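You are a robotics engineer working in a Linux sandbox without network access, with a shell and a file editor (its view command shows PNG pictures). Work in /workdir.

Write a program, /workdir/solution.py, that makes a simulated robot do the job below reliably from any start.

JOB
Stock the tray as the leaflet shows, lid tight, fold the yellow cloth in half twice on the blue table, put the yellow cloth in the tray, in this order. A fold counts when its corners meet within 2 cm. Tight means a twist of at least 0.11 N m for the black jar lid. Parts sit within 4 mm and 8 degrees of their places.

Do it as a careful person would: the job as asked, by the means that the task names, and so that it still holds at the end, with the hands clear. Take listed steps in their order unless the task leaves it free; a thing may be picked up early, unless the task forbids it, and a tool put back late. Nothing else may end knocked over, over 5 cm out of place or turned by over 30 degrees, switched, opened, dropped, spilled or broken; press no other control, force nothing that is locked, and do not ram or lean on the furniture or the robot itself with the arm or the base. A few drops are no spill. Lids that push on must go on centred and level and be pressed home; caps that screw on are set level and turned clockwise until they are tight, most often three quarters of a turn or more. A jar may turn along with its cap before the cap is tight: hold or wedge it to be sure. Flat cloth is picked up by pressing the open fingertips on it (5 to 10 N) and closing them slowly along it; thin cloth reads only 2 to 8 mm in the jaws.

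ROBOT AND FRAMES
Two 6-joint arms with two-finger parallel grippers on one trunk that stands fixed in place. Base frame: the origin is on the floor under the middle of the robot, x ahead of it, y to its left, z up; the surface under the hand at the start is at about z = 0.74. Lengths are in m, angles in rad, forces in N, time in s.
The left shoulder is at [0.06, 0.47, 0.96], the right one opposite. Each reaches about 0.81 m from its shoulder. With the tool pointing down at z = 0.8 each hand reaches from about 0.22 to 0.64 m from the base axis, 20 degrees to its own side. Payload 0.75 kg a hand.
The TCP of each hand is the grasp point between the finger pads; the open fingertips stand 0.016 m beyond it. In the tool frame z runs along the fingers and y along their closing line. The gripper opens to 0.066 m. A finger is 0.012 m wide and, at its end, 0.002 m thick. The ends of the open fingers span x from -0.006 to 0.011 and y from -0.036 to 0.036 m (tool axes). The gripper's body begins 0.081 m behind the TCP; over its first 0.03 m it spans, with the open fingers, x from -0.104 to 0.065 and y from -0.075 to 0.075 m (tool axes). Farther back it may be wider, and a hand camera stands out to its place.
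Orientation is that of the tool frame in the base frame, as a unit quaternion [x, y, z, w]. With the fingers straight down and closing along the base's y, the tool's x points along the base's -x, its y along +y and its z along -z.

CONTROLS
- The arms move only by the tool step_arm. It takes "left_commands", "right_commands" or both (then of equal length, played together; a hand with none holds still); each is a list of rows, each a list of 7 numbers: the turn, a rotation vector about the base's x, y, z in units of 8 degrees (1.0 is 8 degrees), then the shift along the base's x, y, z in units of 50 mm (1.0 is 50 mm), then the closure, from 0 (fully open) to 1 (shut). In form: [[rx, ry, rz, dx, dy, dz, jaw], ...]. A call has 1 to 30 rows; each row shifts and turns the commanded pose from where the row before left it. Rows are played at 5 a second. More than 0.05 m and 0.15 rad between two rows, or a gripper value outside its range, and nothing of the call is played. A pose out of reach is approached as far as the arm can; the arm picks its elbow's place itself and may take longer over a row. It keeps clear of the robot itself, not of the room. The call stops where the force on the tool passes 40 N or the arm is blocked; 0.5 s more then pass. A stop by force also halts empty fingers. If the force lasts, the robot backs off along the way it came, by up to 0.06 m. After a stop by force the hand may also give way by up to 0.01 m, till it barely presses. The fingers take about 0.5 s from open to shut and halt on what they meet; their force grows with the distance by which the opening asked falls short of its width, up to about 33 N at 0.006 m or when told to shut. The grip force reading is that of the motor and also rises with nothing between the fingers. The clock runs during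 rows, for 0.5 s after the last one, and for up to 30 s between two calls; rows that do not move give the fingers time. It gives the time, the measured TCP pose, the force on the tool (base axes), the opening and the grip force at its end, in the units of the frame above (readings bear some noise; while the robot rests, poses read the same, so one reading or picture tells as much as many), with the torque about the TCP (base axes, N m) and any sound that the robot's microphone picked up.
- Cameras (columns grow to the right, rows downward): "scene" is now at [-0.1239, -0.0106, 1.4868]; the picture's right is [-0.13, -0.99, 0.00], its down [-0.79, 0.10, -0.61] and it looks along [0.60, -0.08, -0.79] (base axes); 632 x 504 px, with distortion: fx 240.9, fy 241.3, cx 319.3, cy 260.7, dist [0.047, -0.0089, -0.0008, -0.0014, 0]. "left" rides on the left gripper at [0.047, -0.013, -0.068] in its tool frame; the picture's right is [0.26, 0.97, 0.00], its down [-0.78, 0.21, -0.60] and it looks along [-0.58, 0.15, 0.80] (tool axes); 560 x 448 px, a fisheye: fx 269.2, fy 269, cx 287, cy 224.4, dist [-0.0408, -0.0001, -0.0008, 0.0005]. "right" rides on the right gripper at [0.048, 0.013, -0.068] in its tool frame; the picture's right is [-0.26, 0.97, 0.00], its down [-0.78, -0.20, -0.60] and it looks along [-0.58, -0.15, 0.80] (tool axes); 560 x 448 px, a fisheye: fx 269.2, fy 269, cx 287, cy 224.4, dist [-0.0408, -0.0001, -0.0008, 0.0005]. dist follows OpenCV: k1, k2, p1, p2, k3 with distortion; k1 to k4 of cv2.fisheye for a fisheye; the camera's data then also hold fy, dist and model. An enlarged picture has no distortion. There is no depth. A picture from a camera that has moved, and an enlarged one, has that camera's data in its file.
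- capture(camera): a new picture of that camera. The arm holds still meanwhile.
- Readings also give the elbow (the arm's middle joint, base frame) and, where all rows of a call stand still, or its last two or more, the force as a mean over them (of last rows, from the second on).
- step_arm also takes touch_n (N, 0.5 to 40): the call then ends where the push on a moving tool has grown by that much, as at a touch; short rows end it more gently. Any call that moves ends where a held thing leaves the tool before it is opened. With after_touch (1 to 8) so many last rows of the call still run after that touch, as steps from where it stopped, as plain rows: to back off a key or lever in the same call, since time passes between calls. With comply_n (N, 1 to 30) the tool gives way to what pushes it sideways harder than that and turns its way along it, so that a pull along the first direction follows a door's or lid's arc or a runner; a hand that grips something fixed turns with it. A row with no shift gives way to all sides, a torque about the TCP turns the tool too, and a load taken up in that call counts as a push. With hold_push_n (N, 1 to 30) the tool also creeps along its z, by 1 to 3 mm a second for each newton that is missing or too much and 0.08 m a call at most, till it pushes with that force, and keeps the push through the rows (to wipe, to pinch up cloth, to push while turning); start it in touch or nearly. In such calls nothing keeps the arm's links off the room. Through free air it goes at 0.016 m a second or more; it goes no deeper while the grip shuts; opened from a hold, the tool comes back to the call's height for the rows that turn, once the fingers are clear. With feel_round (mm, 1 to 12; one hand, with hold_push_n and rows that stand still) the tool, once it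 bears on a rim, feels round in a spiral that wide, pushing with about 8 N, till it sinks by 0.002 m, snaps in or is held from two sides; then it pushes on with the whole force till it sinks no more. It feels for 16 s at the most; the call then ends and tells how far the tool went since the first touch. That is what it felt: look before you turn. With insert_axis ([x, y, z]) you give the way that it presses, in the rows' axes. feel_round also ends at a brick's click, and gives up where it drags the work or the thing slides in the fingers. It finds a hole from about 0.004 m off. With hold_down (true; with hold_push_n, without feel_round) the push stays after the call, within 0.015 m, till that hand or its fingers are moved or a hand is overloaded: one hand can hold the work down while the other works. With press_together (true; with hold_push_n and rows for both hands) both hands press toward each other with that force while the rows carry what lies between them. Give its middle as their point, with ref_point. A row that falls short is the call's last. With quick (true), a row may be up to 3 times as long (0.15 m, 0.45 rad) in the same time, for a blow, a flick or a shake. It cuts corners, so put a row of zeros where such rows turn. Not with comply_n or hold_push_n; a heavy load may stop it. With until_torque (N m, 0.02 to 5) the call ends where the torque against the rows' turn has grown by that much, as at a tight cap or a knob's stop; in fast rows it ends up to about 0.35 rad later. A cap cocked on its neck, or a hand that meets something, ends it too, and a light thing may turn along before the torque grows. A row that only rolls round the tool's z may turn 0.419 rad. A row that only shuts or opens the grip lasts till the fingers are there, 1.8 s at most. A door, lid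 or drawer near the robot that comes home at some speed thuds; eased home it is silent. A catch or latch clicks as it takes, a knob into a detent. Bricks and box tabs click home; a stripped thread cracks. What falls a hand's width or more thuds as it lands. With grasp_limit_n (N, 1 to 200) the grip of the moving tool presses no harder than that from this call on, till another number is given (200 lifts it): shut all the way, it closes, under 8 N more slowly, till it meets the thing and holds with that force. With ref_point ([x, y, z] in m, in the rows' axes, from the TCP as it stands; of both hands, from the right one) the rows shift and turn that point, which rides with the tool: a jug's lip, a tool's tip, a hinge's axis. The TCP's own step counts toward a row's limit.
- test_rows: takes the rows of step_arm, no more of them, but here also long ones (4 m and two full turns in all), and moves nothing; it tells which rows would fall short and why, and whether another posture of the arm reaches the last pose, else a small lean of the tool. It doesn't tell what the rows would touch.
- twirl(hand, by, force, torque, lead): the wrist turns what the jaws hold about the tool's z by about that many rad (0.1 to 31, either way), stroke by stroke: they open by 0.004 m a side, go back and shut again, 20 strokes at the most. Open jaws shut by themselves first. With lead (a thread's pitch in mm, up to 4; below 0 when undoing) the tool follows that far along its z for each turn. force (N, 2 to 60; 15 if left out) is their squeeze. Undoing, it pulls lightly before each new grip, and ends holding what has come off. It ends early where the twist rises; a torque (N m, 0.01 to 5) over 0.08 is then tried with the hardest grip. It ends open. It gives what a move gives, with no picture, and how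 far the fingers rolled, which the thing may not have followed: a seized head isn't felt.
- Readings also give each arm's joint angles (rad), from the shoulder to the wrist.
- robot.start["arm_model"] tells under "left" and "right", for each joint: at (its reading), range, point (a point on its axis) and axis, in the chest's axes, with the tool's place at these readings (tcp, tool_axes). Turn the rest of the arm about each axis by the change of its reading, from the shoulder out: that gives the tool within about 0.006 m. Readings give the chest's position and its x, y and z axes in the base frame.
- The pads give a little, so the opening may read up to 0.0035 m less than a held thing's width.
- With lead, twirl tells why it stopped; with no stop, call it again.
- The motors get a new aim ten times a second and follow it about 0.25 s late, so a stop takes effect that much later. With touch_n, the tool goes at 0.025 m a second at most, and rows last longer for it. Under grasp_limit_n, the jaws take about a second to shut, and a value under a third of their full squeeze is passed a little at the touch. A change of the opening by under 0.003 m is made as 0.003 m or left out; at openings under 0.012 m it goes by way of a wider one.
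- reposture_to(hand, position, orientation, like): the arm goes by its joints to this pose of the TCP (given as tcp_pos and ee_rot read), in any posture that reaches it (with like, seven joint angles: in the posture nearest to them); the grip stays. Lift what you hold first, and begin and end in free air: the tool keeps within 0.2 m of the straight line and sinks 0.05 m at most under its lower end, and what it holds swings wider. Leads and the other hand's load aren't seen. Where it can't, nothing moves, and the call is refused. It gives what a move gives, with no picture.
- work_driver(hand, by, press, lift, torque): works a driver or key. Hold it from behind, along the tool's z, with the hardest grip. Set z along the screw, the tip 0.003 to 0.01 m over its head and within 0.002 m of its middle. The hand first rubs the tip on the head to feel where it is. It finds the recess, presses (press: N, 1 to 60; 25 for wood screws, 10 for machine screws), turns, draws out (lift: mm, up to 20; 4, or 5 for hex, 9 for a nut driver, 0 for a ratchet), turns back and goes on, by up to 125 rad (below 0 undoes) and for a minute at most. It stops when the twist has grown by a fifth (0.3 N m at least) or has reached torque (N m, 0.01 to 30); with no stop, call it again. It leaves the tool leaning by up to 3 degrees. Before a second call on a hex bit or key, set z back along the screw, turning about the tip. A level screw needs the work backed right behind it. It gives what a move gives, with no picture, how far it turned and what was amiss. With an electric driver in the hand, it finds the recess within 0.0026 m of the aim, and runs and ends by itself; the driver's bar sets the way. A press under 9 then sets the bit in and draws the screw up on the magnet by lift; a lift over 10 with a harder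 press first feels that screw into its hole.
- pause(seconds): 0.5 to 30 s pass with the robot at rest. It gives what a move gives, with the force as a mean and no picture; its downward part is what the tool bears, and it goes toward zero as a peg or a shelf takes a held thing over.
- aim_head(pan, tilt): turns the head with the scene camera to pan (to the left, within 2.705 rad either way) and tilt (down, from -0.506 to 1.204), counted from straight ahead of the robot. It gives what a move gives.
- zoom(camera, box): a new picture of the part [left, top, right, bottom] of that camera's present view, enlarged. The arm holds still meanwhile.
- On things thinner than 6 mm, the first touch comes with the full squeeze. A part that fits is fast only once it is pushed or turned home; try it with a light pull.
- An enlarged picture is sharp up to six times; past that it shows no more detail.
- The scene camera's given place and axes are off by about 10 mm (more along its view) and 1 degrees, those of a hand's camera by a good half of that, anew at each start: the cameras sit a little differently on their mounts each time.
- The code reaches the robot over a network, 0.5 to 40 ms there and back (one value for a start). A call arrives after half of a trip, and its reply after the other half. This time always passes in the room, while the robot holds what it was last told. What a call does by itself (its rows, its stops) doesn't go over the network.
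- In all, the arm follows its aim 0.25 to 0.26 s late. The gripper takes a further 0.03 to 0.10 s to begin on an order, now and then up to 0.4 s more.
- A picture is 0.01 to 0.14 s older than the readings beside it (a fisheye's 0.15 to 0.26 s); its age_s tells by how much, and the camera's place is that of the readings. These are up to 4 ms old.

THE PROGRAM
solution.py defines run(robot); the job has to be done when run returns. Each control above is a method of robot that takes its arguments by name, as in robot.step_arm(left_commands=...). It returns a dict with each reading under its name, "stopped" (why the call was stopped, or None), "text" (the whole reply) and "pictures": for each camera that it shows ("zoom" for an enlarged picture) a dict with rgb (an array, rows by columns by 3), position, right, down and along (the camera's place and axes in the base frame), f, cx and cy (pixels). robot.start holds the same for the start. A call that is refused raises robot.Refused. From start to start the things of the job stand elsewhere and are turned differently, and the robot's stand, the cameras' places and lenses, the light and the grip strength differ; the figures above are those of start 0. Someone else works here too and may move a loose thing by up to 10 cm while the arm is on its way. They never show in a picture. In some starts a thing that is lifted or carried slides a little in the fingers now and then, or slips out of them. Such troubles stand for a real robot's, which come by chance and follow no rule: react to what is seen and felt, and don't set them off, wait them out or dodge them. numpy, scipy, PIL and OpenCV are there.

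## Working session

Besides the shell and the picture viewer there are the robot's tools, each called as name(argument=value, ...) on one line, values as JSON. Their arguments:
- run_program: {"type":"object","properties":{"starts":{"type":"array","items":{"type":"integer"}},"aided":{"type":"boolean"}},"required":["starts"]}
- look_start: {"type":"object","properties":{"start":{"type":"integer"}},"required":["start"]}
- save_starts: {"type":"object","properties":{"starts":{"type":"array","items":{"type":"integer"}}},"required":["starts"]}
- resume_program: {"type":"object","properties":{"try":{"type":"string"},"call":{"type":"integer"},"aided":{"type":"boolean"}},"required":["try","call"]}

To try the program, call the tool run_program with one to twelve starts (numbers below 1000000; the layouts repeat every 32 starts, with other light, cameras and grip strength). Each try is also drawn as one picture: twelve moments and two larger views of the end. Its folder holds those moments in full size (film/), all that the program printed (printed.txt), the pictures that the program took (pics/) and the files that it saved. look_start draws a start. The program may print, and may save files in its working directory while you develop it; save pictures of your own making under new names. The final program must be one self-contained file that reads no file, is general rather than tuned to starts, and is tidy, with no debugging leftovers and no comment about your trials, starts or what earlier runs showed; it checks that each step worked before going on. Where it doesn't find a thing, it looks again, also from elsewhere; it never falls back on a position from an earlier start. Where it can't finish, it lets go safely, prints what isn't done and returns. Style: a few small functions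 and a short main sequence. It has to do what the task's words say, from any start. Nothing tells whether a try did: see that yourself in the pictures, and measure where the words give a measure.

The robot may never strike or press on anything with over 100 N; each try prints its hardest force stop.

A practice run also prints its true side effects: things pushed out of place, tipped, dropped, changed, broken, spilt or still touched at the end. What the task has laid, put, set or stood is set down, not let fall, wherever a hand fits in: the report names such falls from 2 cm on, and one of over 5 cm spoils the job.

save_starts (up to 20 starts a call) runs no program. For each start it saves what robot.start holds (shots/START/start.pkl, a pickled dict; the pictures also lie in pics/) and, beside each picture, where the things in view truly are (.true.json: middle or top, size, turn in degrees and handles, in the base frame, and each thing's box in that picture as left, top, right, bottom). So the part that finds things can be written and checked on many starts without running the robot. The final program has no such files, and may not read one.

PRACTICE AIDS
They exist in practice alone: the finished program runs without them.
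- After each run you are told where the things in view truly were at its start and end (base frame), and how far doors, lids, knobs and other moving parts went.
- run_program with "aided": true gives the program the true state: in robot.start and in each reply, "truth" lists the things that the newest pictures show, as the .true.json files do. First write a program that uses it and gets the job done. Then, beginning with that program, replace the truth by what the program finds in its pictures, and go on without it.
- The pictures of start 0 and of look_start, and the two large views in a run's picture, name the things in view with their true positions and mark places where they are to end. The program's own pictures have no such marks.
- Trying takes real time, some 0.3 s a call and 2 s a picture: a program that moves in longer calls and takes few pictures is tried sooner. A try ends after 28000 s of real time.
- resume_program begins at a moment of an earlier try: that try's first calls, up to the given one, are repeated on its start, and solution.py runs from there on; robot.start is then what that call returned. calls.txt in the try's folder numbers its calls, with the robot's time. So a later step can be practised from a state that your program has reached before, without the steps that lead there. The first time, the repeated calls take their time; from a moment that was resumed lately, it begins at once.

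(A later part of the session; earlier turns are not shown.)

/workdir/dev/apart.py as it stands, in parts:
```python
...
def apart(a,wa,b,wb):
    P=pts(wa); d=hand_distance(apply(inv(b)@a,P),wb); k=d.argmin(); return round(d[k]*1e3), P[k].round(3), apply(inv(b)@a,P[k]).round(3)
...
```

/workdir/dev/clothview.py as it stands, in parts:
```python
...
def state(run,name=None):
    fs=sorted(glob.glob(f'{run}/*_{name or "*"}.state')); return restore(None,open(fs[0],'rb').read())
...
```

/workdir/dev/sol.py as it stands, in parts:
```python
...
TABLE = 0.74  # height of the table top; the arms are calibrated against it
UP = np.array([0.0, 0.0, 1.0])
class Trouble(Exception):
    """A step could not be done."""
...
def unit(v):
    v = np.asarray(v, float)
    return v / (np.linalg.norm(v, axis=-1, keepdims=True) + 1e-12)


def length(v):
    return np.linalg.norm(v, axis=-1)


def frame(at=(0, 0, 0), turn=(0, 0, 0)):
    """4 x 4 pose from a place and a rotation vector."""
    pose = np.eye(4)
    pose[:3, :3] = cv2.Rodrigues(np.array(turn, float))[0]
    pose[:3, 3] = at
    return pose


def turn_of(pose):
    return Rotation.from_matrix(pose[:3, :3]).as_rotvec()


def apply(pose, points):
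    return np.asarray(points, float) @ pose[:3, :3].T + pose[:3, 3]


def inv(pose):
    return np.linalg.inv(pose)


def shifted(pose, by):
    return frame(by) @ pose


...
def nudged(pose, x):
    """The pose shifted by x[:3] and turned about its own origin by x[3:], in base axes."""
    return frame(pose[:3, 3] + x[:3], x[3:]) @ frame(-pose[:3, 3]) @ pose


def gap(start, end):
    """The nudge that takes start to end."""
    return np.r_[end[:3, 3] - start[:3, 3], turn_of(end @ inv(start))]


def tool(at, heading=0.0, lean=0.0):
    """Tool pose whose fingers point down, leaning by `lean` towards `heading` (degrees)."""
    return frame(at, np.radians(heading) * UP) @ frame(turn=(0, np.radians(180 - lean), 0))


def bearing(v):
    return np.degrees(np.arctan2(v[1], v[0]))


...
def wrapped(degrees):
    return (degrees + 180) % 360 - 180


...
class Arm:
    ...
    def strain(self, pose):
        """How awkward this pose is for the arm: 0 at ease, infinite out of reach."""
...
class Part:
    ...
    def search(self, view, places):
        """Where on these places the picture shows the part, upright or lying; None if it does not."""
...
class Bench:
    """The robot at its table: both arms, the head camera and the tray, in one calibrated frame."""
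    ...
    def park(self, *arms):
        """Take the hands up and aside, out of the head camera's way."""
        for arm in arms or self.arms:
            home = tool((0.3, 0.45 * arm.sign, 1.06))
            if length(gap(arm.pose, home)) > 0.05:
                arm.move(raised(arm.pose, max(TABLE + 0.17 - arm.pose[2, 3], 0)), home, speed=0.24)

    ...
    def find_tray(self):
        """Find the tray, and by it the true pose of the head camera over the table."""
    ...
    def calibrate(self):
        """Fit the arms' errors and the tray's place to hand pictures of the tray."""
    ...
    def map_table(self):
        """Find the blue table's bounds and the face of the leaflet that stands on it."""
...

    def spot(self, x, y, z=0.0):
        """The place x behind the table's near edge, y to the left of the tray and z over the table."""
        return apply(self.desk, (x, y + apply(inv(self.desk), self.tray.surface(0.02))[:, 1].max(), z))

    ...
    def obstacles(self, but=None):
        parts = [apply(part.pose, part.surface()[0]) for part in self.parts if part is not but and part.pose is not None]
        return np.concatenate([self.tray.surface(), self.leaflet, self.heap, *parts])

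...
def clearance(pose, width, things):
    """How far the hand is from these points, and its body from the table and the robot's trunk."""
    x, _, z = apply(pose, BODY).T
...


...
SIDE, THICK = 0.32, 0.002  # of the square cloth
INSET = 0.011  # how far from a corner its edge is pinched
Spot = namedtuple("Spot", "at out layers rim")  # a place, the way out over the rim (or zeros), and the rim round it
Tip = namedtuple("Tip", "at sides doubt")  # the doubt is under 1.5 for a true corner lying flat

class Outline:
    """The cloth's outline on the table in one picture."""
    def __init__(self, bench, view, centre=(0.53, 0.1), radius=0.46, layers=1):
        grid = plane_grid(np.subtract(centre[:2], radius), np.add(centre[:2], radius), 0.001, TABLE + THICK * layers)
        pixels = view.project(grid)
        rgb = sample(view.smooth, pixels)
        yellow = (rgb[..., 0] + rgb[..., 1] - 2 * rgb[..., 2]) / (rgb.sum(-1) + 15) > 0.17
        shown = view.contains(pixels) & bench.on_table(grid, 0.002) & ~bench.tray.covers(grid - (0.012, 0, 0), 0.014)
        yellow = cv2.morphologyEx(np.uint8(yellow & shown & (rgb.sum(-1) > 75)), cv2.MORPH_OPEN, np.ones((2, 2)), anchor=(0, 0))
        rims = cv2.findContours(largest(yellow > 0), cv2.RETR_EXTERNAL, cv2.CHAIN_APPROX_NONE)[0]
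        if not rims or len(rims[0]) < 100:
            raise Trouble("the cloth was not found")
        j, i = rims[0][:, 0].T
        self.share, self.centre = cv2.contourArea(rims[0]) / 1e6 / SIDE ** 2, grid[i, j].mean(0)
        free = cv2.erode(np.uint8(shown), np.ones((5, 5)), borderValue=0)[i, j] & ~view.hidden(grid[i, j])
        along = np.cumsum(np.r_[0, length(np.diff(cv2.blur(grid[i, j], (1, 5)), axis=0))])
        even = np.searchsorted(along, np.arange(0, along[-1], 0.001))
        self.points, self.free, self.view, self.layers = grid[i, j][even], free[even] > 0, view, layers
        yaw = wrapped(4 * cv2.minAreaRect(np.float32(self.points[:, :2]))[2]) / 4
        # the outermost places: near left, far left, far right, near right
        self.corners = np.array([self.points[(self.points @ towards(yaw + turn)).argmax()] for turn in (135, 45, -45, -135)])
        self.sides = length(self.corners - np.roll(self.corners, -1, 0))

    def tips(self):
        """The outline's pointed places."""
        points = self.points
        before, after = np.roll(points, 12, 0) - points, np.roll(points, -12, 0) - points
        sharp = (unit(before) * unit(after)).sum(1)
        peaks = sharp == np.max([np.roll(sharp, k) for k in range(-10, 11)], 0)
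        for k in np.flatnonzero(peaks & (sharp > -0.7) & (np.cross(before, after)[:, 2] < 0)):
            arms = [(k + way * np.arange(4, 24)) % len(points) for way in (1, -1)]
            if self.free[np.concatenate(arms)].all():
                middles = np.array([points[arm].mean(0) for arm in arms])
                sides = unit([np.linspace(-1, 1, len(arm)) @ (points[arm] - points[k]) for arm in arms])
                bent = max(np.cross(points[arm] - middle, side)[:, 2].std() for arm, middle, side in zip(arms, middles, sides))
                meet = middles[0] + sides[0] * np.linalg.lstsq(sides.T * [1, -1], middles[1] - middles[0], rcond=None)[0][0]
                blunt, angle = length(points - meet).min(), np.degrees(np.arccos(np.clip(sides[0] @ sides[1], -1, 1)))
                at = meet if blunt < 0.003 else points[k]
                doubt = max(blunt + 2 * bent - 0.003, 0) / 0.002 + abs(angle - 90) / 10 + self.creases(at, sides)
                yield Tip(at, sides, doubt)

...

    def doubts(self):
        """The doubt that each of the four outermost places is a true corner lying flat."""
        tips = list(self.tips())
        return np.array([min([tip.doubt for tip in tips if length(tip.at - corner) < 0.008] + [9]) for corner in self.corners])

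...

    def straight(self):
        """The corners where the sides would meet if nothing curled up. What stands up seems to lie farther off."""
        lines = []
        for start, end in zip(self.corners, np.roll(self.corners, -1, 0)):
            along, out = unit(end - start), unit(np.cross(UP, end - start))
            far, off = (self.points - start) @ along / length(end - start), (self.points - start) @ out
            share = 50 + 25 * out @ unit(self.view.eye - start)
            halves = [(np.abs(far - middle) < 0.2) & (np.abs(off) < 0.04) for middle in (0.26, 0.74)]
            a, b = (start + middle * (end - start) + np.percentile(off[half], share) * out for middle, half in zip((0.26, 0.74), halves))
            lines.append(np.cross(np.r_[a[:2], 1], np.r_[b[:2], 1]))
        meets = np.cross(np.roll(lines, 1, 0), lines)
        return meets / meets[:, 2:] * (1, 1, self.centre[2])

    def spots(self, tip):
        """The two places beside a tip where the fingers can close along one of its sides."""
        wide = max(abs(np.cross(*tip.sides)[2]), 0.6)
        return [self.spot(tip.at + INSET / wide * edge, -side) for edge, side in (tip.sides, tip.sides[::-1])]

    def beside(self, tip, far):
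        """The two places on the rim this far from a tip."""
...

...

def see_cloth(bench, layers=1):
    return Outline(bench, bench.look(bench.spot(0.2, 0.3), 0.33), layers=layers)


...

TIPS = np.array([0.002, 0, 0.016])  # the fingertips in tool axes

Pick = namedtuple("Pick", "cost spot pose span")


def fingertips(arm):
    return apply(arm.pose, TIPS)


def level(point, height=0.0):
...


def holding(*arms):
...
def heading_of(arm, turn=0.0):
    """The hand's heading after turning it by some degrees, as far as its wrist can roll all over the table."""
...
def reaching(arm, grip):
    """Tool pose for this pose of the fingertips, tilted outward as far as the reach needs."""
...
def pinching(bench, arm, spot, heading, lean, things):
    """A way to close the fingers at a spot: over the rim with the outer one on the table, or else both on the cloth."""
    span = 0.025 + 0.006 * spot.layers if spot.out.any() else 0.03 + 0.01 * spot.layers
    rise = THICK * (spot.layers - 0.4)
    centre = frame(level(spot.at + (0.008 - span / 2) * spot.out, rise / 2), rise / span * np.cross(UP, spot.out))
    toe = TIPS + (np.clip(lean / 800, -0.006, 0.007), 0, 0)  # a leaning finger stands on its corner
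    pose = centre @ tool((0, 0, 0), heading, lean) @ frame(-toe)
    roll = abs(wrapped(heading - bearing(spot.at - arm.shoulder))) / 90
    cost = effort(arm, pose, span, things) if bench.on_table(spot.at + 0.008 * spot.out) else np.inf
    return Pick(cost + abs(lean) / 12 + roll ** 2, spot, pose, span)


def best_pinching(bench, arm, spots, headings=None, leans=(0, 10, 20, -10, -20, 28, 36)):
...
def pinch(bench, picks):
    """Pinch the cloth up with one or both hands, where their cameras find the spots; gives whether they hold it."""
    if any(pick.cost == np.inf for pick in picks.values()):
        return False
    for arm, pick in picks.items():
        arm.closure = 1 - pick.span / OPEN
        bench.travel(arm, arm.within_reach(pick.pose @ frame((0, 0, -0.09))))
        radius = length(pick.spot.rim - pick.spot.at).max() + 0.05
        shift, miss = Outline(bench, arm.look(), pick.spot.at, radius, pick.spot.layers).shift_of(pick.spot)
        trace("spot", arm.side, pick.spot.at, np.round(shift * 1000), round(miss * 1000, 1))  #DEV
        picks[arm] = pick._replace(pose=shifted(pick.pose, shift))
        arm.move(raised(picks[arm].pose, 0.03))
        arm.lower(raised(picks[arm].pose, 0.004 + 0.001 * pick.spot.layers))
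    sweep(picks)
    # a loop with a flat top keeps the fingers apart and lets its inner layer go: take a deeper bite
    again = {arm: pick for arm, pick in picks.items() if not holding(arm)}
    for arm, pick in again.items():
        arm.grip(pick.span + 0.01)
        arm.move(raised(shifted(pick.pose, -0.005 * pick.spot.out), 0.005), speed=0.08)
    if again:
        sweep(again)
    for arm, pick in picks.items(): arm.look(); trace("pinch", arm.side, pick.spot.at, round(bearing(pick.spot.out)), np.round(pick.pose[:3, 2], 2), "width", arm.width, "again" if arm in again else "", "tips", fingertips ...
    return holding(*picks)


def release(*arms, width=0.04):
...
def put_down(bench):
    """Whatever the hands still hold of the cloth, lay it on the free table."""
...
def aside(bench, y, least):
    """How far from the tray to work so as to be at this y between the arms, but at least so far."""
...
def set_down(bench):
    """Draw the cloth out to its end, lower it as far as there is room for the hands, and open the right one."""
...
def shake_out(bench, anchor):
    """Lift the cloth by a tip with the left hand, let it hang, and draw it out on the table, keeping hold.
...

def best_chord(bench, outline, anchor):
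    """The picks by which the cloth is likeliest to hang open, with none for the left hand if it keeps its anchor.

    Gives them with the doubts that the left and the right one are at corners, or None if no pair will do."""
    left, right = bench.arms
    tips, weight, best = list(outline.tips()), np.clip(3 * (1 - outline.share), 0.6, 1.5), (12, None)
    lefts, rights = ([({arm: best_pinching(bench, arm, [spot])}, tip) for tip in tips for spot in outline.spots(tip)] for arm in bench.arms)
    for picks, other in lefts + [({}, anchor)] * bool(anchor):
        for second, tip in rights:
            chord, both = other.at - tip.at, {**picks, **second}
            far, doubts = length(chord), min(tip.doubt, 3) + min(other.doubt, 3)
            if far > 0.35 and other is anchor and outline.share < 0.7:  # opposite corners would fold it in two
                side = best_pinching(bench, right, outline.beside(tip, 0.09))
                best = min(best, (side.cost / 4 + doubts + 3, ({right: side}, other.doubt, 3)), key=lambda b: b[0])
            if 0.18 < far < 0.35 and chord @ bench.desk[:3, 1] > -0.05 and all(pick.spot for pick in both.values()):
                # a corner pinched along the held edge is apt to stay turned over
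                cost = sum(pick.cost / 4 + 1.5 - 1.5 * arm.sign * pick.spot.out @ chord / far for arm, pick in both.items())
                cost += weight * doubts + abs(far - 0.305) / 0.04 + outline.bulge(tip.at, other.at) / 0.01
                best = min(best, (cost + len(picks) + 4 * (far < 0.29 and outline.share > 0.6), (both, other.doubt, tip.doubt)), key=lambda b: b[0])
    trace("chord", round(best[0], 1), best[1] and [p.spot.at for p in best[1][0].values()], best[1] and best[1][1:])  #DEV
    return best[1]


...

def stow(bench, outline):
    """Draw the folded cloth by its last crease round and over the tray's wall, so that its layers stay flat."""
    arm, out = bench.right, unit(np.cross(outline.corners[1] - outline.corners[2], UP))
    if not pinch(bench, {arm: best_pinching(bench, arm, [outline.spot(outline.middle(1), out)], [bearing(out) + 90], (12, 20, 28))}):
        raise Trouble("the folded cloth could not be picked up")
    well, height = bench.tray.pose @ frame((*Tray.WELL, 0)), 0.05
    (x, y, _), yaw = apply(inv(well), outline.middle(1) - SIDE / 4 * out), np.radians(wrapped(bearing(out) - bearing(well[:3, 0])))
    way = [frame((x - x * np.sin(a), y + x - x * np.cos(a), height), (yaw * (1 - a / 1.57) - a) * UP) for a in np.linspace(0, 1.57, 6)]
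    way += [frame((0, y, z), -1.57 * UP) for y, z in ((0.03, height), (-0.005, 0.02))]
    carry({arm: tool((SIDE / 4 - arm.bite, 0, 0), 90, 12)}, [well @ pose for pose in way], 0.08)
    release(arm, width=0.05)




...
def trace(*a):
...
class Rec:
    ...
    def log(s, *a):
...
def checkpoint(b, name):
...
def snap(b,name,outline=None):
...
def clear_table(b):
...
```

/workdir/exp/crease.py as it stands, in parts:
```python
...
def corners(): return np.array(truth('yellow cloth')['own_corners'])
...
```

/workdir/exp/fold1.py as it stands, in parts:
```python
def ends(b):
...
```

```bash
cd /workdir && cat > dev/second.py <<'E'
import sys,re,ast,glob,numpy as np
np.set_printoptions(precision=0,suppress=True)
for run in sys.argv[1:]:
  for d in sorted(glob.glob(f'/workdir/runs/{run}_start*')):
    on=False; out=[]
    for l in open(d+'/log.txt'):
        m=re.search(r'snap (held|fold1|fold2|end|lay|hang) \((\[\[.*?\]\])',l)
        if m and m.group(1)=='fold1':
            on=True; c=np.array(ast.literal_eval(m.group(2))); order=np.argsort(c[:,1]); R=order[:2][np.argsort(c[order[:2],2])]; L=order[2:][np.argsort(c[order[2:],2])]
        if not on: continue
        if m:
            c=np.array(ast.literal_eval(m.group(2))); f=lambda p:round(1000*length(c[p[0],:2]-c[p[1],:2])); length=np.linalg.norm
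            out.append(f'{m.group(1)} R{f(R)} L{f(L)}'+(f' all{max(f((i,j)) for i in range(4) for j in range(4))}' if m.group(1) in('fold2','end','held') else ''))
        if '] pinch' in l: out.append('p'+l.split()[3][0]+re.search(r'width (\S+)',l).group(1)+('a' if 'again' in l else ''))
        if '] trouble' in l: out.append(l.split('trouble')[1].strip()[-22:]); on=False
    if out: print(d.split('/')[-1],' | '.join(out))
E
python3 dev/second.py 020 021 022 023 024 2>&1 | cut -c1-240
```

```text
020_start0 fold1 R26 L30 | pr0.0085 | lay R24 L115 | lay R188 L68 | held R17 L82 all82 | fold2 R9 L76 all76 | pr0.0047 | hang R25 L11 | end R9 L25 all61
020_start1 fold1 R25 L12 | pr0.0029 | lay R59 L13 | lay R50 L12 | held R30 L12 all48 | fold2 R16 L12 all33 | pr0.0064 | hang R32 L71 | end R85 L62 all88
020_start18 fold1 R14 L4 | pr0.0029 | lay R43 L12 | lay R29 L4 | held R16 L5 all30 | fold2 R5 L4 all9 | pr0.007 | hang R111 L102 | end R144 L94 all151
020_start2 fold1 R30 L31 | pr0.0031 | lay R35 L32 | lay R33 L15 | held R28 L16 all45 | fold2 R11 L16 all30 | pr0.0452 | h could not be carried
020_start3 fold1 R26 L38 | pr0.0081 | lay R115 L73 | lay R187 L39 | second fold rejected
020_start4 fold1 R13 L13 | pr0.0034 | lay R19 L10 | lay R15 L4 | held R36 L4 all55 | fold2 R44 L4 all54 | pr0.0064 | hang R44 L13 | end R22 L17 all41
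020_start6 fold1 R20 L17 | pr0.0075 | lay R35 L14 | lay R24 L12 | held R43 L12 all57 | fold2 R49 L12 all57 | pr0.003 | hang R37 L12 | end R7 L11 all33
020_start7 fold1 R30 L29 | pr0.0033 | lay R29 L16 | lay R27 L25 | held R34 L27 all35 | fold2 R27 L26 all32 | pr0.0078 | hang R26 L23 | end R28 L30 all33
020_start8 fold1 R19 L32 | pr0.0041 | lay R8 L24 | lay R8 L13 | held R3 L14 all26 | fold2 R7 L13 all21 | pr0.0032 | hang R10 L16 | end R12 L34 all42
020_start9 fold1 R20 L28 | pr0.0027 | lay R35 L37 | lay R21 L10 | second fold rejected | fold1 R23 L35 | pr0.0027 | lay R13 L16 | lay R12 L14 | held R25 L14 all70 | fold2 R26 L14 all69 | pr0.0045 | hang R24 L7 | end R37 L21 all60
022_start0 fold1 R7 L7 | pr0.009 | pl0.0 | no hold
022_start18 fold1 R11 L8 | pr0.0086 | pl0.0081 | lay R165 L129 | lay R176 L142 | second fold rejected
022_start22 fold1 R5 L6 | pr0.0043 | pl0.0015 | lay R138 L80 | lay R133 L70 | held R125 L72 all148 | fold2 R140 L72 all149 | no hold
022_start7 fold1 R7 L8 | pr0.0083 | pl0.0018 | lay R170 L111 | lay R149 L135 | second fold rejected
022_start8 fold1 R7 L12 | pr0.0023 | pl0.0022 | lay R150 L77 | lay R175 L91 | second fold rejected
022_start9 fold1 R13 L9 | pr0.0018 | pl0.0025 | lay R1 L24 | lay R4 L10 | held R2 L9 all22 | fold2 R3 L9 all23 | pr0.0025 | hang R2 L10 | end R14 L6 all130
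024_start0 fold1 R5 L9 | he cloth was not found
024_start2 fold1 R22 L4 | pl0.0023 | pr0.0043a | lay R18 L4 | lay R19 L4 | held R12 L3 all29 | fold2 R15 L3 all33 | pr0.0031 | hang R16 L4 | hang R20 L3 | end R19 L2 all41
024_start22 fold1 R20 L6 | pl0.0034a | pr0.004a | lay R18 L38 | lay R18 L35 | held R19 L38 all40 | fold2 R18 L39 all39 | pr0.0077 | hang R17 L38 | hang R15 L41 | end R16 L41 all41
024_start3 fold1 R10 L12 | pl0.0a | pr0.0046a | could not be picked up
024_start4 fold1 R21 L21 | pl0.0025 | pr0.0023 | lay R11 L43 | lay R7 L56 | held R9 L59 all59 | fold2 R6 L58 all58 | pr0.004 | hang R6 L59 | hang R4 L57 | end R4 L56 all56
024_start6 fold1 R15 L3 | pl0.0a | pr0.0023a | could not be picked up
024_start7 fold1 R16 L7 | he cloth was not found
024_start8 fold1 R10 L16 | could not be picked up
024_start9 fold1 R13 L4 | pl0.0a | pr0.004 | could not be picked up
```

```bash
cd /workdir && cp src/80_cloth.py dev/old80e.txt && cp src/85_handling.py dev/old85e.txt && grep -n "def on_end" -A6 dev/old80d.txt; grep -n "^End" dev/old80d.txt; sed -n '/^def lay_out/,/^def set_down/p' dev/old85d.txt; cat dev/chk85.py; cat dev/clothview.py | head -20
```

```text
63:    def on_end(self, end, side, inset):
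64-        """The place on a square end this far from its left (1) or right (-1) corner, as seen from outside."""
65-        return self.spot(apply(end.pose, (0, side * (inset - end.width / 2), 0)), end.pose[:3, 0])
66-
67-    def beside(self, tip, far):
68-        """The two places on the rim this far from a tip."""
69-        k = length(self.points - tip.at).argmin()
8:End = namedtuple("End", "pose width flaw")  # x points out of the middle of a square end; how far it is from square
def lay_out(bench, span, margin, drop, leans=(0, 0)):
    """Let the cloth hang from both hands by this drop, and draw its lower part over the near edge onto the table.

    The hands are `span` apart, the right one `margin` from the tray. Gives their grips, in the table's axes."""
    left, right = map(fingertips, bench.arms)
    yaw = bearing(bench.desk[:3, 0])
    turn = wrapped(yaw + 90 - bearing(left - right))
    grips = {arm: tool((0, arm.sign * span / 2, 0), heading_of(arm, turn) - yaw, lean) for arm, lean in zip(bench.arms, leans)}
    start, y = level((left + right) / 2, 0.14), margin + span / 2
    lift = bench.spot(0.07, y, drop + 0.05) - start
    hang = [frame(start + part * lift, np.radians(yaw - turn + part * turn) * UP) for part in np.linspace(0, 1, 5)]
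    way = [frame(bench.spot(x, y, z), np.radians(yaw) * UP) for x, z in (
        (-0.03, drop + 0.03), (-0.03, drop - 0.05), (0.1, drop - 0.09), (drop - 0.025, 0.11))]
    trace("apart", length(left - right), span, round(turn))  #DEV
    carry(grips, hang + way[:1])
    snap(bench, "lay")  #DEV
    carry(grips, way[1:], 0.12)
    snap(bench, "lay")  #DEV
    return grips


def set_down(bench):
import sys,os,re; sys.path.insert(0,'/workdir/dev')
from clothview import *
from apart import apart
import sol,time
def fake(b,c,size,layers,yaw=0):
    o=Outline.__new__(Outline); P=frame(level(c,0.002),np.radians(yaw)*UP); hx,hy=size[0]/2,size[1]/2
    o.corners=apply(P,[(-hx,hy,0),(hx,hy,0),(hx,-hy,0),(-hx,-hy,0)]); o.points=np.concatenate([np.linspace(o.corners[k-1],o.corners[k],300) for k in range(4)])
    o.layers=layers; o.centre=level(c,0.002); o.share=1; o.sides=np.zeros(4); return o
def report(b,poses,label):
    L,R=poses; things=b.obstacles()
    print('   ',label,'tilt',[round(np.degrees(np.arccos(-p[2,2]))) for p in poses],'strain',[round(a.strain(p),1) for a,p in zip(b.arms,poses)],'room',[round(1000*clearance(p,0.02,things)) for p in poses],'apart',apart(L,0.03,R,0.03)[0], 'tips',[apply(p,TIPS).round(2).tolist() for p in poses])
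for s in map(int,sys.argv[1:]):
    run=f'runs/022_start{s}'; b=state(run,'clear'); b.loose=[]; print(s,b.spot(0,0))
    def pinch(bench,picks):
        if len(picks)==2 and all(p.cost<np.inf for p in picks.values()): report(b,[p.pose for p in picks.values()],'pick')
        print('   costs',[round(p.cost,1) for p in picks.values()])
        sol.fingertips=lambda a: picks[a].spot.at
        for a in picks: a.bite=0.04
        return all(p.cost<np.inf for p in picks.values())
    def carry(grips,way,speed=0):
        for pose in way:
            if len(grips)==2: report(b,[reaching(a,pose@g) for a,g in grips.items()],'way')
    sol.pinch=pinch; sol.carry=carry; sol.release=lambda *a,**k:None; sol.snap=lambda *a:None; b.park=lambda *a:None
    flat=fake(b,b.spot(0.185,aside(b,-0.1,0.06)+0.14),(0.32,0.32),1)
    strip=fake(b,b.spot(0.185,aside(b,-0.07,0.065)+0.11),(0.32,0.16),2)
    packet=fake(b,b.spot(0.105,aside(b,-0.03,0.125)),(0.16,0.16),4)
    sol.spread=lambda b:flat; sol.see_cloth=lambda b,l:strip
    try: first_fold(b); second_fold(b,strip); stow(b,packet)
    except Trouble as e: print(e)
import sys; sys.path.insert(0,'/workdir/dev')
from replay import *
def state(run,name=None):
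    fs=sorted(glob.glob(f'{run}/*_{name or "*"}.state')); return restore(None,open(fs[0],'rb').read())
def top(view,centre,r,scale=1.5):
    g=plane_grid(np.subtract(centre[:2],r),np.add(centre[:2],r),0.001/scale,TABLE+0.002)
    img=np.uint8(np.clip(sample(view.rgb,view.project(g)),0,255))[::-1,::-1].copy()
    px=lambda p:(int((centre[1]+r-p[1])*1000*scale),int((centre[0]+r-p[0])*1000*scale))
    return img,px
def show(b,view,corners=None,r=0.17,scale=1.2,label='',centre=None):
    o=Outline(b,view); img,px=top(view,o.centre if centre is None else centre,r,scale)
    for t in o.tips():
        cv2.circle(img,px(t.at),5,(255,0,0) if t.doubt<2 else (0,0,0),1); cv2.putText(img,f'{t.angle:.0f}/{t.blunt*1000:.1f}',px(t.at+t.out*0.012),0,0.4,(255,255,255),1,cv2.LINE_AA)
    for k,c in enumerate(corners or []):
        cv2.circle(img,px(c),2,(0,255,0),-1); cv2.putText(img,f'{k}:{(c[2]-.74)*1000:.0f}',px(np.add(c,(-0.012,0.01,0))),0,0.4,(0,255,0),1,cv2.LINE_AA)
    cv2.putText(img,f'{label} {o.area/0.09:.2f}',(3,12),0,0.45,(255,255,255),1,cv2.LINE_AA)
    return img
def cloth_at(log,n):
    c=None
    for e in log[:n+1]:
```

```bash
cd /workdir && python3 - <<'E'
old80=open('dev/old80d.txt').read(); old85=open('dev/old85d.txt').read()
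p='src/80_cloth.py'; s=open(p).read()
s=s.replace('''Tip = namedtuple(''','''End = namedtuple("End", "pose width flaw")  # x points out of the middle of a square end; how far it is from square
Tip = namedtuple(''')
a=s.index("    def doubts(self):"); b=s.index("    def spot(self")
s=s[:a]+s[b:]
a=s.index("    def straight(self):"); b=s.index("    def spots(self, tip):")
s=s[:a]+s[b:]
a=s.index("        yaw = wrapped(4 * cv2.minAreaRect"); b=s.index("\n    def tips(self):")
s=s[:a]+s[b:]
on_end=old80[old80.index("    def on_end("):old80.index("    def beside(")]
end=old80[old80.index("    def end(self"):old80.index("\ndef see_cloth")]
s=s.replace("    def beside(",on_end+"    def beside(").replace("\n\ndef see_cloth","\n"+end+"\ndef see_cloth")
open(p,'w').write(s)

p='src/85_handling.py'; s=open(p).read()
s=s.replace('''TIPS = np.array([0.002, 0, 0.016])  # the fingertips in tool axes
''','''TIPS = np.array([0.002, 0, 0.016])  # the fingertips in tool axes
SPANS = {1: 0.03, 2: 0.044, 4: 0.05}  # by layers: how far apart the fingers are set down for a pinch
CREASE = 0.015  # how much of a bite stays in the crease when the fingers let go
''')
s=s.replace("span = 0.025 + 0.006 * spot.layers if spot.out.any() else 0.03 + 0.01 * spot.layers","span = SPANS[spot.layers] if spot.out.any() else 0.06")
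s=s.replace("if not holding(arm)}\n    for arm, pick in again","if pick.spot.layers == 2 and pick.spot.out.any() and arm.width > 0.0065 or not holding(arm)}\n    for arm, pick in again")
a=s.index("def lay_out("); b=s.index("def set_down(")
s=s[:a]+'''def between(bench):
    """The level pose between the two pinches whose y axis points from the right one to the left one."""
    left, right = map(fingertips, bench.arms)
    return frame((left + right) / 2, np.radians(bearing(left - right) - 90) * UP)


def lay(bench, grips, stage, path):
    """Hang the cloth over the path's first (x, z) in the stage's axes, and draw its lower part along the table."""
    start, way = between(bench), [stage @ frame((x, 0, z)) for x, z in path]
    start[2, 3] = TABLE + 0.14
    carry(grips, [nudged(start, part * gap(start, way[0])) for part in np.linspace(0, 1, 5)] + way[1:2])
    carry(grips, way[2:], 0.12)


def lay_over_edge(bench, grips, y, drop):
    """Let the cloth hang by this drop before the table, and draw it over the near edge."""
    path = (0.07, drop + 0.05), (-0.03, drop + 0.03), (-0.03, drop - 0.05), (0.1, drop - 0.09), (drop - 0.025, 0.11)
    lay(bench, grips, frame(bench.spot(0, y), turn_of(bench.desk)), path)


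def lay_out(bench, margin, drop):
    """Lay the cloth out from whatever the hands hold; the right one keeps this margin from the tray."""
    yaw, span = bearing(bench.desk[:3, 0]), min(length(fingertips(bench.left) - fingertips(bench.right)), 0.34)
    turn = wrapped(yaw - bearing(between(bench)[:3, 0]))
    trace("apart", round(span, 3), round(turn))  #DEV
    lay_over_edge(bench, {arm: tool((0, arm.sign * span / 2, 0), heading_of(arm, turn) - yaw) for arm in bench.arms}, margin + span / 2, drop)


'''+s[b:]
a=s.index("def best_chord("); b=s.index("def stow(")
chord=old85[old85.index("def best_chord("):old85.index("def free_edge(")]
s=s[:a]+chord+'''def free_edge(bench, outline):
    """The picks at the two ends of the cloth's near edge, if that lies flat, whole and within reach."""
    end = outline.end(-bench.desk[:3, 0], 0.06)
    trace("step", round(outline.share, 2), "end", round(end.width, 3), round(end.flaw, 3), round(bearing(end.pose[:3, 0])))  #DEV
    if outline.share > 0.6 and abs(end.width - SIDE) < 0.02 and end.flaw < 0.02:
        picks = {arm: best_pinching(bench, arm, [outline.on_end(end, arm.sign, INSET)], [bearing(end.pose[:3, 0]) + 90 * arm.sign])
                 for arm in bench.arms}
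        return picks if all(pick.cost < np.inf for pick in picks.values()) else None


def spread(bench):
    """Open the cloth out until one of its edges lies free towards the robot; gives the picks at its two ends."""
    left, doubt, lays = bench.left, 3, 0
    for _ in range(16):
        bench.park(*[arm for arm in bench.arms if not holding(arm)])
        outline, anchor = see_cloth(bench), Tip(level(fingertips(left)), None, doubt) if holding(left) else None
        snap(bench, "spread", outline)  #DEV
        edge = free_edge(bench, outline)
        chord = best_chord(bench, outline, anchor) if not edge and lays < 4 else None
        if anchor and (not chord or left in chord[0]):
            release(left)
        if edge:
            return edge
        if not chord:
            bench.park()
            doubt, lays = shake_out(bench, anchor and anchor.at), 0
        elif pinch(bench, chord[0]):
            margin, drop = (0.05, 0.29) if chord[2] < 2 or outline.share > 0.7 else (0.1, 0.26)
            lay_out(bench, aside(bench, -0.11, margin), drop)
            set_down(bench)
            doubt, lays = chord[1] + 0.5, lays + 1
        else:
            release(*chord[0])
            lays += 0.5
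    raise Trouble("the cloth could not be spread out")


# ---------------------------------------------------------------- folding the cloth

def take_end(bench, picks, most, stances):
    """Pinch an end of the cloth with both hands; gives their grips, at most so far apart, with these headings and leans."""
    if not pinch(bench, picks):
        raise Trouble("the cloth could not be picked up")
    span = min(length(fingertips(bench.left) - fingertips(bench.right)) + 0.004, most)
    return {arm: tool((0, arm.sign * span / 2, 0), *stance) for arm, stance in zip(bench.arms, stances)}


def fold_back(bench, grips, layers, sideways):
    """Bring the held end back onto the one that trails on the table, and let go; gives the cloth's outline."""
    held, outline = between(bench), see_cloth(bench, layers)
    end = outline.end(-held[:3, 0])
    snap(bench, "lay", outline)  #DEV
    trace("trailing", layers, round(end.width, 3), round(end.flaw, 3), round(bearing(end.pose[:3, 0])), apply(inv(end.pose), held[:3, 3]).round(3), end.pose[:3, 3].round(4))  #DEV
    if abs(end.width - SIDE / layers) > 0.02 or end.flaw > 0.022 or apply(inv(end.pose), held[:3, 3])[0] > -0.15:
        raise Trouble("the cloth did not lie flat")
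    goal = end.pose @ frame((0, -sideways(end), 0), np.pi * UP)
    carry({arm: shifted(grip, (arm.bite - CREASE, 0, 0)) for arm, grip in grips.items()},
          [goal @ frame((x, 0, z)) for x, z in ((0.15, 0.115), (0.05, 0.065), (0, 0.004 + 0.004 * layers))], 0.1)
    snap(bench, "held")  #DEV
    release(*grips, width=SPANS[layers] + 0.01)
    bench.park()
    return see_cloth(bench, 2 * layers)


def first_fold(bench):
    """Fold the cloth sideways, so that its corners meet on the left and its ends face to and from the robot."""
    grips = take_end(bench, spread(bench), SIDE - 2 * INSET, ((-90, 0), (90, 0)))
    if VARIANT["rub"]:
        lay_over_edge(bench, grips, aside(bench, 0.12, 0.2), 0.3)
    stage = frame(bench.spot(0.185, aside(bench, 0.15, 0.21)), turn_of(bench.desk) - np.pi / 2 * UP)
    lay(bench, grips, stage, ((-0.08, 0.35), (-0.085, 0.31), (-0.07, 0.27), (0.07, 0.21), (0.205, 0.15)))
    outline = fold_back(bench, grips, 1, lambda end: 0)
    snap(bench, "fold1", outline)  #DEV
    return outline


def second_fold(bench, outline):
    """Fold the strip with the hands leaning apart, so that its corners meet near the robot."""
    end, insets, stances = outline.end(-bench.desk[:3, 0], 0.25), (0.022, 0.012), ((90, -15), (-90, -15))
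    trace("strip", round(outline.share, 3), round(end.width, 3), round(end.flaw, 3), round(bearing(end.pose[:3, 0])), end.pose[:3, 3].round(4))  #DEV
    if VARIANT["middle"]:
        spots = [outline.spot(apply(end.pose, (-0.157, arm.sign * (inset - end.width / 2), 0)), 0 * UP, 0.2) for arm, inset in zip(bench.arms, insets)]
    else:
        spots = [outline.on_end(end, arm.sign, inset) for arm, inset in zip(bench.arms, insets)]
    picks = {arm: best_pinching(bench, arm, [spot], [bearing(end.pose[:3, 0]) + 180 + heading], (lean, lean - 6, lean - 12))
             for arm, spot, (heading, lean) in zip(bench.arms, spots, stances)}
    grips, y = take_end(bench, picks, SIDE / 2 - sum(insets), stances), aside(bench, -0.01, 0.115)
    snap(bench, "gathered")  #DEV
    if VARIANT["middle"]:
        lay(bench, grips, frame(bench.spot(0, y), turn_of(bench.desk)), ((0.07, 0.18), (-0.03, 0.17), (-0.03, 0.13), (0.06, 0.11), (0.15, 0.05), (0.185, 0.016)))
        snap(bench, "held")  #DEV
        release(*grips, width=0.025)
        bench.park()
        outline = see_cloth(bench, 4)
    else:
        lay_over_edge(bench, grips, y, 0.285)
        outline = fold_back(bench, grips, 2, lambda end: end.width / 2 - insets[0] + 0.004 - grips[bench.left][1, 3])
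    snap(bench, "fold2", outline)  #DEV
    return outline


'''+s[b:]
s=s.replace('''    arm, out = bench.right, unit(np.cross(outline.corners[1] - outline.corners[2], UP))
    if not pinch(bench, {arm: best_pinching(bench, arm, [outline.spot(outline.middle(1), out)], [bearing(out) + 90], (12, 20, 28))}):''','''    arm, end = bench.right, outline.end(bench.desk[:3, 0])
    spot = outline.on_end(end, 1, end.width / 2)
    if not pinch(bench, {arm: best_pinching(bench, arm, [spot], [bearing(spot.out) + 90], (12, 20, 28))}):''')
s=s.replace("apply(inv(well), outline.middle(1) - SIDE / 4 * out), np.radians(wrapped(bearing(out) - bearing(well[:3, 0])))","apply(inv(well), spot.at - SIDE / 4 * spot.out), np.radians(wrapped(bearing(spot.out) - bearing(well[:3, 0])))")
open(p,'w').write(s)
E
cat > exp/cloth3.py <<'E'
VARIANT={'limit':640,'rub':0,'middle':0}
def run(robot):
    robot=Rec(robot); b=Bench(robot); seed=int(robot.start['left_tcp_pos'][0]*1e4)+int(robot.start['right_tcp_pos'][1]*1e4)
    b.park(); b.find_tray(); b.calibrate(); b.map_table(); clear_table(b); b.park()
    checkpoint(b,'clear'); done=0
    for attempt in range(8):
        VARIANT['middle']=(seed+done)%2; VARIANT['rub']=(seed//2+attempt)%2; trace('variant',VARIANT)
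        try:
            o=first_fold(b); checkpoint(b,'fold1'); done+=1; o=second_fold(b,o); checkpoint(b,'fold2')
            if robot.last['time']>VARIANT['limit']-110: stow(b,o); b.park(); snap(b,'end'); return
        except Trouble as e:
            print(e); trace('trouble',e); snap(b,'trouble')
            if robot.last['time']>VARIANT['limit']: return
            try: put_down(b)
            except Trouble: pass
E
cat > dev/chk88.py <<'E'
import sys,os,re; sys.path.insert(0,'/workdir/dev')
from clothview import *
from apart import apart
import sol,time
def fake(b,c,size,layers,yaw=0):
    o=Outline.__new__(Outline); P=frame(level(c,0.002),np.radians(yaw)*UP); hx,hy=size[0]/2,size[1]/2
    k=apply(P,[(-hx,hy,0),(hx,hy,0),(hx,-hy,0),(-hx,-hy,0)]); o.points=np.concatenate([np.linspace(k[i-1],k[i],300) for i in range(4)])
    o.layers=layers; o.centre=level(c,0.002); o.share=1; return o
def report(b,poses,label):
    L,R=poses; things=b.obstacles()
    print('   ',label,'tilt',[round(np.degrees(np.arccos(-p[2,2]))) for p in poses],'strain',[float(round(a.strain(p),1)) for a,p in zip(b.arms,poses)],'room',[round(1000*clearance(p,0.02,things)) for p in poses],'apart',apart(L,0.03,R,0.03)[0], 'tips',[apply(p,TIPS).round(2).tolist() for p in poses])
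for s in map(int,sys.argv[1:]):
    run=f'runs/022_start{s}'; b=state(run,'clear'); b.loose=[]; print(s,b.spot(0,0)); T={}
    sol.fingertips=lambda a:T[a]
    def pinch(bench,picks):
        if len(picks)==2 and all(p.cost<np.inf for p in picks.values()): report(b,[p.pose for p in picks.values()],'pick')
        print('   costs',[round(p.cost,1) for p in picks.values()])
        for a in picks: a.bite=picks[a].span-0.008; T[a]=picks[a].spot.at
        return all(p.cost<np.inf for p in picks.values())
    def carry(grips,way,speed=0):
        for pose in way:
            if len(grips)==2: report(b,[reaching(a,pose@g) for a,g in grips.items()],'way')
        for a,g in grips.items(): T[a]=(way[-1]@g)[:3,3]
    sol.pinch=pinch; sol.carry=carry; sol.release=lambda *a,**k:None; sol.snap=lambda *a:None; b.park=lambda *a:None
    flat=fake(b,b.spot(0.185,aside(b,-0.11,0.05)+0.15),(0.32,0.32),1)
    side=fake(b,b.spot(0.185,aside(b,0.15,0.21)-0.16),(0.32,0.32),1)
    strip=fake(b,b.spot(0.185,aside(b,0.15,0.21)-0.08),(0.32,0.16),2)
    laid=fake(b,b.spot(0.185,aside(b,-0.01,0.115)),(0.32,0.16),2)
    seq=iter([side,strip,laid,laid,laid])
    sol.spread=lambda b:free_edge(b,flat); sol.see_cloth=lambda b,l:next(seq)
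    try: first_fold(b); second_fold(b,strip); sol.VARIANT['middle']=1; second_fold(b,strip); sol.VARIANT['middle']=0
    except Trouble as e: print(e)
E
python3 build.py exp/cloth3.py && python3 dev/chk88.py 0 8 2>&1 | cut -c1-170
```

```text
0 [ 0.245  -0.1631  0.74  ]
    pick tilt [2, 2] strain [0.1, 0.0] room [12, 12] apart 56 tips [[0.28, 0.19, 0.74], [0.28, -0.11, 0.74]]
   costs [np.float64(1.1), np.float64(1.0)]
    way tilt [0, 0] strain [0.1, 0.0] room [111, 110] apart 56 tips [[0.27, 0.19, 0.88], [0.27, -0.11, 0.88]]
    way tilt [0, 0] strain [0.3, 0.0] room [186, 162] apart 56 tips [[0.37, 0.23, 0.93], [0.25, -0.05, 0.93]]
    way tilt [0, 6] strain [0.5, 0.4] room [238, 209] apart 64 tips [[0.46, 0.24, 0.98], [0.24, 0.03, 0.98]]
    way tilt [9, 33] strain [1.2, 0.7] room [219, 233] apart 70 tips [[0.53, 0.24, 1.04], [0.25, 0.13, 1.04]]
    way tilt [27, 69] strain [1.7, 1.4] room [252, 213] apart 95 tips [[0.58, 0.23, 1.09], [0.28, 0.23, 1.09]]
    way tilt [21, 66] strain [1.7, 1.4] room [218, 179] apart 82 tips [[0.58, 0.24, 1.05], [0.28, 0.24, 1.05]]
    way tilt [18, 57] strain [1.6, 1.0] room [178, 158] apart 59 tips [[0.58, 0.22, 1.01], [0.28, 0.22, 1.01]]
    way tilt [30, 15] strain [1.4, 0.8] room [140, 172] apart 16 tips [[0.58, 0.08, 0.95], [0.28, 0.08, 0.95]]
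    way tilt [51, 0] strain [1.9, 0.2] room [93, 121] apart 20 tips [[0.58, -0.06, 0.89], [0.28, -0.06, 0.89]]
    way tilt [39, 0] strain [1.4, 0.2] room [86, 88] apart 10 tips [[0.58, -0.01, 0.86], [0.28, -0.01, 0.86]]
    way tilt [18, 9] strain [1.6, 0.9] room [75, 33] apart 25 tips [[0.58, 0.09, 0.81], [0.28, 0.09, 0.81]]
    way tilt [12, 21] strain [1.5, 0.9] room [72, 24] apart 44 tips [[0.58, 0.14, 0.75], [0.28, 0.14, 0.75]]
    pick tilt [16, 16] strain [1.6, 1.2] room [16, 16] apart 28 tips [[0.28, 0.12, 0.74], [0.28, 0.01, 0.74]]
   costs [np.float64(6.3), np.float64(6.1)]
    way tilt [15, 15] strain [0.9, 1.1] room [99, 99] apart 39 tips [[0.27, 0.13, 0.88], [0.27, 0.0, 0.88]]
    way tilt [15, 15] strain [1.0, 1.1] room [148, 148] apart 39 tips [[0.28, 0.11, 0.93], [0.28, -0.02, 0.93]]
    way tilt [15, 15] strain [1.0, 1.1] room [197, 197] apart 39 tips [[0.29, 0.09, 0.98], [0.29, -0.04, 0.98]]
    way tilt [15, 15] strain [1.0, 1.1] room [245, 217] apart 39 tips [[0.3, 0.07, 1.03], [0.3, -0.05, 1.03]]
    way tilt [15, 15] strain [1.0, 1.0] room [294, 259] apart 39 tips [[0.32, 0.05, 1.08], [0.32, -0.07, 1.08]]
    way tilt [15, 15] strain [1.2, 1.2] room [274, 242] apart 39 tips [[0.22, 0.05, 1.06], [0.22, -0.07, 1.06]]
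    way tilt [15, 15] strain [1.2, 1.2] room [194, 174] apart 39 tips [[0.22, 0.05, 0.98], [0.22, -0.07, 0.98]]
    way tilt [15, 15] strain [0.9, 0.9] room [162, 151] apart 39 tips [[0.35, 0.05, 0.94], [0.35, -0.07, 0.94]]
    way tilt [17, 15] strain [1.3, 1.2] room [121, 101] apart 43 tips [[0.51, 0.05, 0.85], [0.51, -0.07, 0.85]]
    way tilt [15, 15] strain [0.8, 0.8] room [162, 115] apart 39 tips [[0.44, 0.05, 0.86], [0.44, -0.07, 0.86]]
    way tilt [15, 15] strain [0.9, 0.9] room [80, 80] apart 39 tips [[0.34, 0.05, 0.81], [0.34, -0.07, 0.81]]
    way tilt [15, 15] strain [1.0, 1.1] room [30, 30] apart 39 tips [[0.29, 0.05, 0.75], [0.29, -0.07, 0.75]]
    pick tilt [15, 15] strain [0.7, 1.1] room [57, 38] apart 28 tips [[0.43, 0.12, 0.74], [0.43, 0.01, 0.74]]
   costs [np.float64(4.7), np.float64(5.5)]
    way tilt [15, 15] strain [0.7, 1.4] room [166, 142] apart 39 tips [[0.43, 0.13, 0.88], [0.43, 0.0, 0.88]]
    way tilt [15, 15] strain [0.8, 0.9] room [139, 139] apart 39 tips [[0.4, 0.11, 0.89], [0.4, -0.02, 0.89]]
    way tilt [15, 15] strain [0.9, 0.9] room [149, 149] apart 39 tips [[0.37, 0.09, 0.9], [0.37, -0.04, 0.9]]
    way tilt [15, 15] strain [0.9, 1.0] room [159, 157] apart 39 tips [[0.34, 0.07, 0.91], [0.34, -0.05, 0.91]]
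    way tilt [15, 15] strain [1.0, 1.0] room [139, 139] apart 39 tips [[0.32, 0.05, 0.92], [0.32, -0.07, 0.92]]
    way tilt [15, 15] strain [1.2, 1.1] room [129, 129] apart 39 tips [[0.22, 0.05, 0.91], [0.22, -0.07, 0.91]]
    way tilt [15, 15] strain [1.1, 1.1] room [89, 89] apart 39 tips [[0.22, 0.05, 0.87], [0.22, -0.07, 0.87]]
    way tilt [15, 15] strain [1.0, 0.9] room [99, 99] apart 39 tips [[0.31, 0.05, 0.85], [0.31, -0.07, 0.85]]
    way tilt [15, 15] strain [0.8, 0.8] room [104, 68] apart 39 tips [[0.4, 0.05, 0.79], [0.4, -0.07, 0.79]]
    way tilt [15, 15] strain [0.8, 0.8] room [70, 57] apart 39 tips [[0.43, 0.05, 0.76], [0.43, -0.07, 0.76]]
8 [ 0.29   -0.1101  0.74  ]
    pick tilt [2, 2] strain [0.3, 0.1] room [57, 33] apart 56 tips [[0.32, 0.24, 0.74], [0.32, -0.06, 0.74]]
   costs [np.float64(1.1), np.float64(0.7)]
    way tilt [0, 0] strain [0.1, 0.1] room [132, 110] apart 56 tips [[0.32, 0.24, 0.88], [0.32, -0.06, 0.88]]
    way tilt [0, 0] strain [0.3, 0.0] room [186, 162] apart 56 tips [[0.41, 0.26, 0.93], [0.3, -0.01, 0.93]]
    way tilt [0, 15] strain [0.6, 0.5] room [239, 198] apart 74 tips [[0.5, 0.27, 0.98], [0.29, 0.05, 0.98]]
    way tilt [15, 39] strain [1.5, 0.7] room [212, 223] apart 69 tips [[0.57, 0.25, 1.04], [0.3, 0.14, 1.04]]
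    way tilt [36, 72] strain [1.7, 1.7] room [227, 208] apart 77 tips [[0.62, 0.23, 1.09], [0.33, 0.23, 1.09]]
    way tilt [30, 72] strain [1.7, inf] room [207, 168] apart 91 tips [[0.62, 0.24, 1.05], [0.33, 0.24, 1.05]]
    way tilt [27, 60] strain [1.7, 1.2] room [189, 153] apart 85 tips [[0.62, 0.22, 1.01], [0.33, 0.22, 1.01]]
    way tilt [39, 21] strain [1.5, 0.6] room [141, 166] apart 37 tips [[0.62, 0.08, 0.95], [0.33, 0.08, 0.95]]
    way tilt [66, 0] strain [inf, 0.1] room [82, 120] apart 15 tips [[0.62, -0.06, 0.89], [0.33, -0.06, 0.89]]
    way tilt [51, 0] strain [2.2, 0.2] room [87, 88] apart 9 tips [[0.62, -0.01, 0.86], [0.33, -0.01, 0.86]]
    way tilt [30, 15] strain [1.5, 0.7] room [83, 69] apart 14 tips [[0.62, 0.09, 0.81], [0.33, 0.09, 0.81]]
    way tilt [21, 27] strain [1.6, 0.7] room [55, 55] apart 29 tips [[0.62, 0.14, 0.75], [0.33, 0.14, 0.75]]
    pick tilt [16, 16] strain [1.4, 1.0] room [57, 30] apart 28 tips [[0.33, 0.12, 0.74], [0.33, 0.01, 0.74]]
   costs [np.float64(5.8), np.float64(5.7)]
    way tilt [15, 15] strain [0.9, 1.0] room [129, 129] apart 39 tips [[0.32, 0.13, 0.88], [0.32, 0.0, 0.88]]
    way tilt [15, 15] strain [0.9, 1.0] room [148, 148] apart 39 tips [[0.33, 0.11, 0.93], [0.33, -0.01, 0.93]]
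    way tilt [15, 15] strain [0.9, 1.0] room [197, 176] apart 39 tips [[0.34, 0.1, 0.98], [0.34, -0.03, 0.98]]
    way tilt [15, 15] strain [1.0, 1.0] room [245, 217] apart 39 tips [[0.35, 0.08, 1.03], [0.35, -0.04, 1.03]]
    way tilt [15, 15] strain [1.2, 1.3] room [294, 258] apart 39 tips [[0.36, 0.07, 1.08], [0.36, -0.06, 1.08]]
    way tilt [15, 15] strain [1.1, 1.1] room [274, 242] apart 39 tips [[0.26, 0.07, 1.06], [0.26, -0.06, 1.06]]
    way tilt [15, 15] strain [1.1, 1.0] room [194, 174] apart 39 tips [[0.26, 0.07, 0.98], [0.26, -0.06, 0.98]]
    way tilt [15, 15] strain [0.9, 0.9] room [184, 140] apart 39 tips [[0.39, 0.07, 0.94], [0.39, -0.06, 0.94]]
    way tilt [22, 24] strain [1.3, 1.2] room [128, 78] apart 57 tips [[0.55, 0.07, 0.85], [0.55, -0.06, 0.85]]
    way tilt [15, 15] strain [1.0, 1.1] room [163, 80] apart 39 tips [[0.49, 0.07, 0.86], [0.49, -0.06, 0.86]]
    way tilt [15, 15] strain [0.9, 0.8] room [121, 58] apart 39 tips [[0.39, 0.07, 0.81], [0.39, -0.06, 0.81]]
    way tilt [15, 15] strain [0.9, 0.8] room [68, 35] apart 39 tips [[0.34, 0.07, 0.75], [0.34, -0.06, 0.75]]
    pick tilt [15, 15] strain [0.7, 1.8] room [57, 40] apart 28 tips [[0.47, 0.12, 0.74], [0.47, 0.01, 0.74]]
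   costs [np.float64(4.6), np.float64(6.1)]
    way tilt [15, 20] strain [0.7, 1.5] room [185, 120] apart 44 tips [[0.47, 0.13, 0.88], [0.47, 0.0, 0.88]]
    way tilt [15, 15] strain [0.8, 1.4] room [183, 137] apart 39 tips [[0.44, 0.11, 0.89], [0.44, -0.01, 0.89]]
    way tilt [15, 15] strain [0.8, 0.9] room [155, 128] apart 39 tips [[0.42, 0.1, 0.9], [0.42, -0.03, 0.9]]
    way tilt [15, 15] strain [0.9, 0.9] room [159, 119] apart 39 tips [[0.39, 0.08, 0.91], [0.39, -0.04, 0.91]]
    way tilt [15, 15] strain [0.9, 0.9] room [169, 127] apart 39 tips [[0.36, 0.07, 0.92], [0.36, -0.06, 0.92]]
    way tilt [15, 15] strain [1.1, 1.0] room [129, 119] apart 39 tips [[0.26, 0.07, 0.91], [0.26, -0.06, 0.91]]
    way tilt [15, 15] strain [1.1, 1.0] room [89, 89] apart 39 tips [[0.26, 0.07, 0.87], [0.26, -0.06, 0.87]]
    way tilt [15, 15] strain [0.9, 0.9] room [99, 79] apart 39 tips [[0.35, 0.07, 0.85], [0.35, -0.06, 0.85]]
    way tilt [15, 15] strain [0.8, 0.8] room [104, 51] apart 39 tips [[0.44, 0.07, 0.79], [0.44, -0.06, 0.79]]
    way tilt [15, 15] strain [0.8, 0.7] room [70, 36] apart 39 tips [[0.48, 0.07, 0.76], [0.48, -0.06, 0.76]]
```

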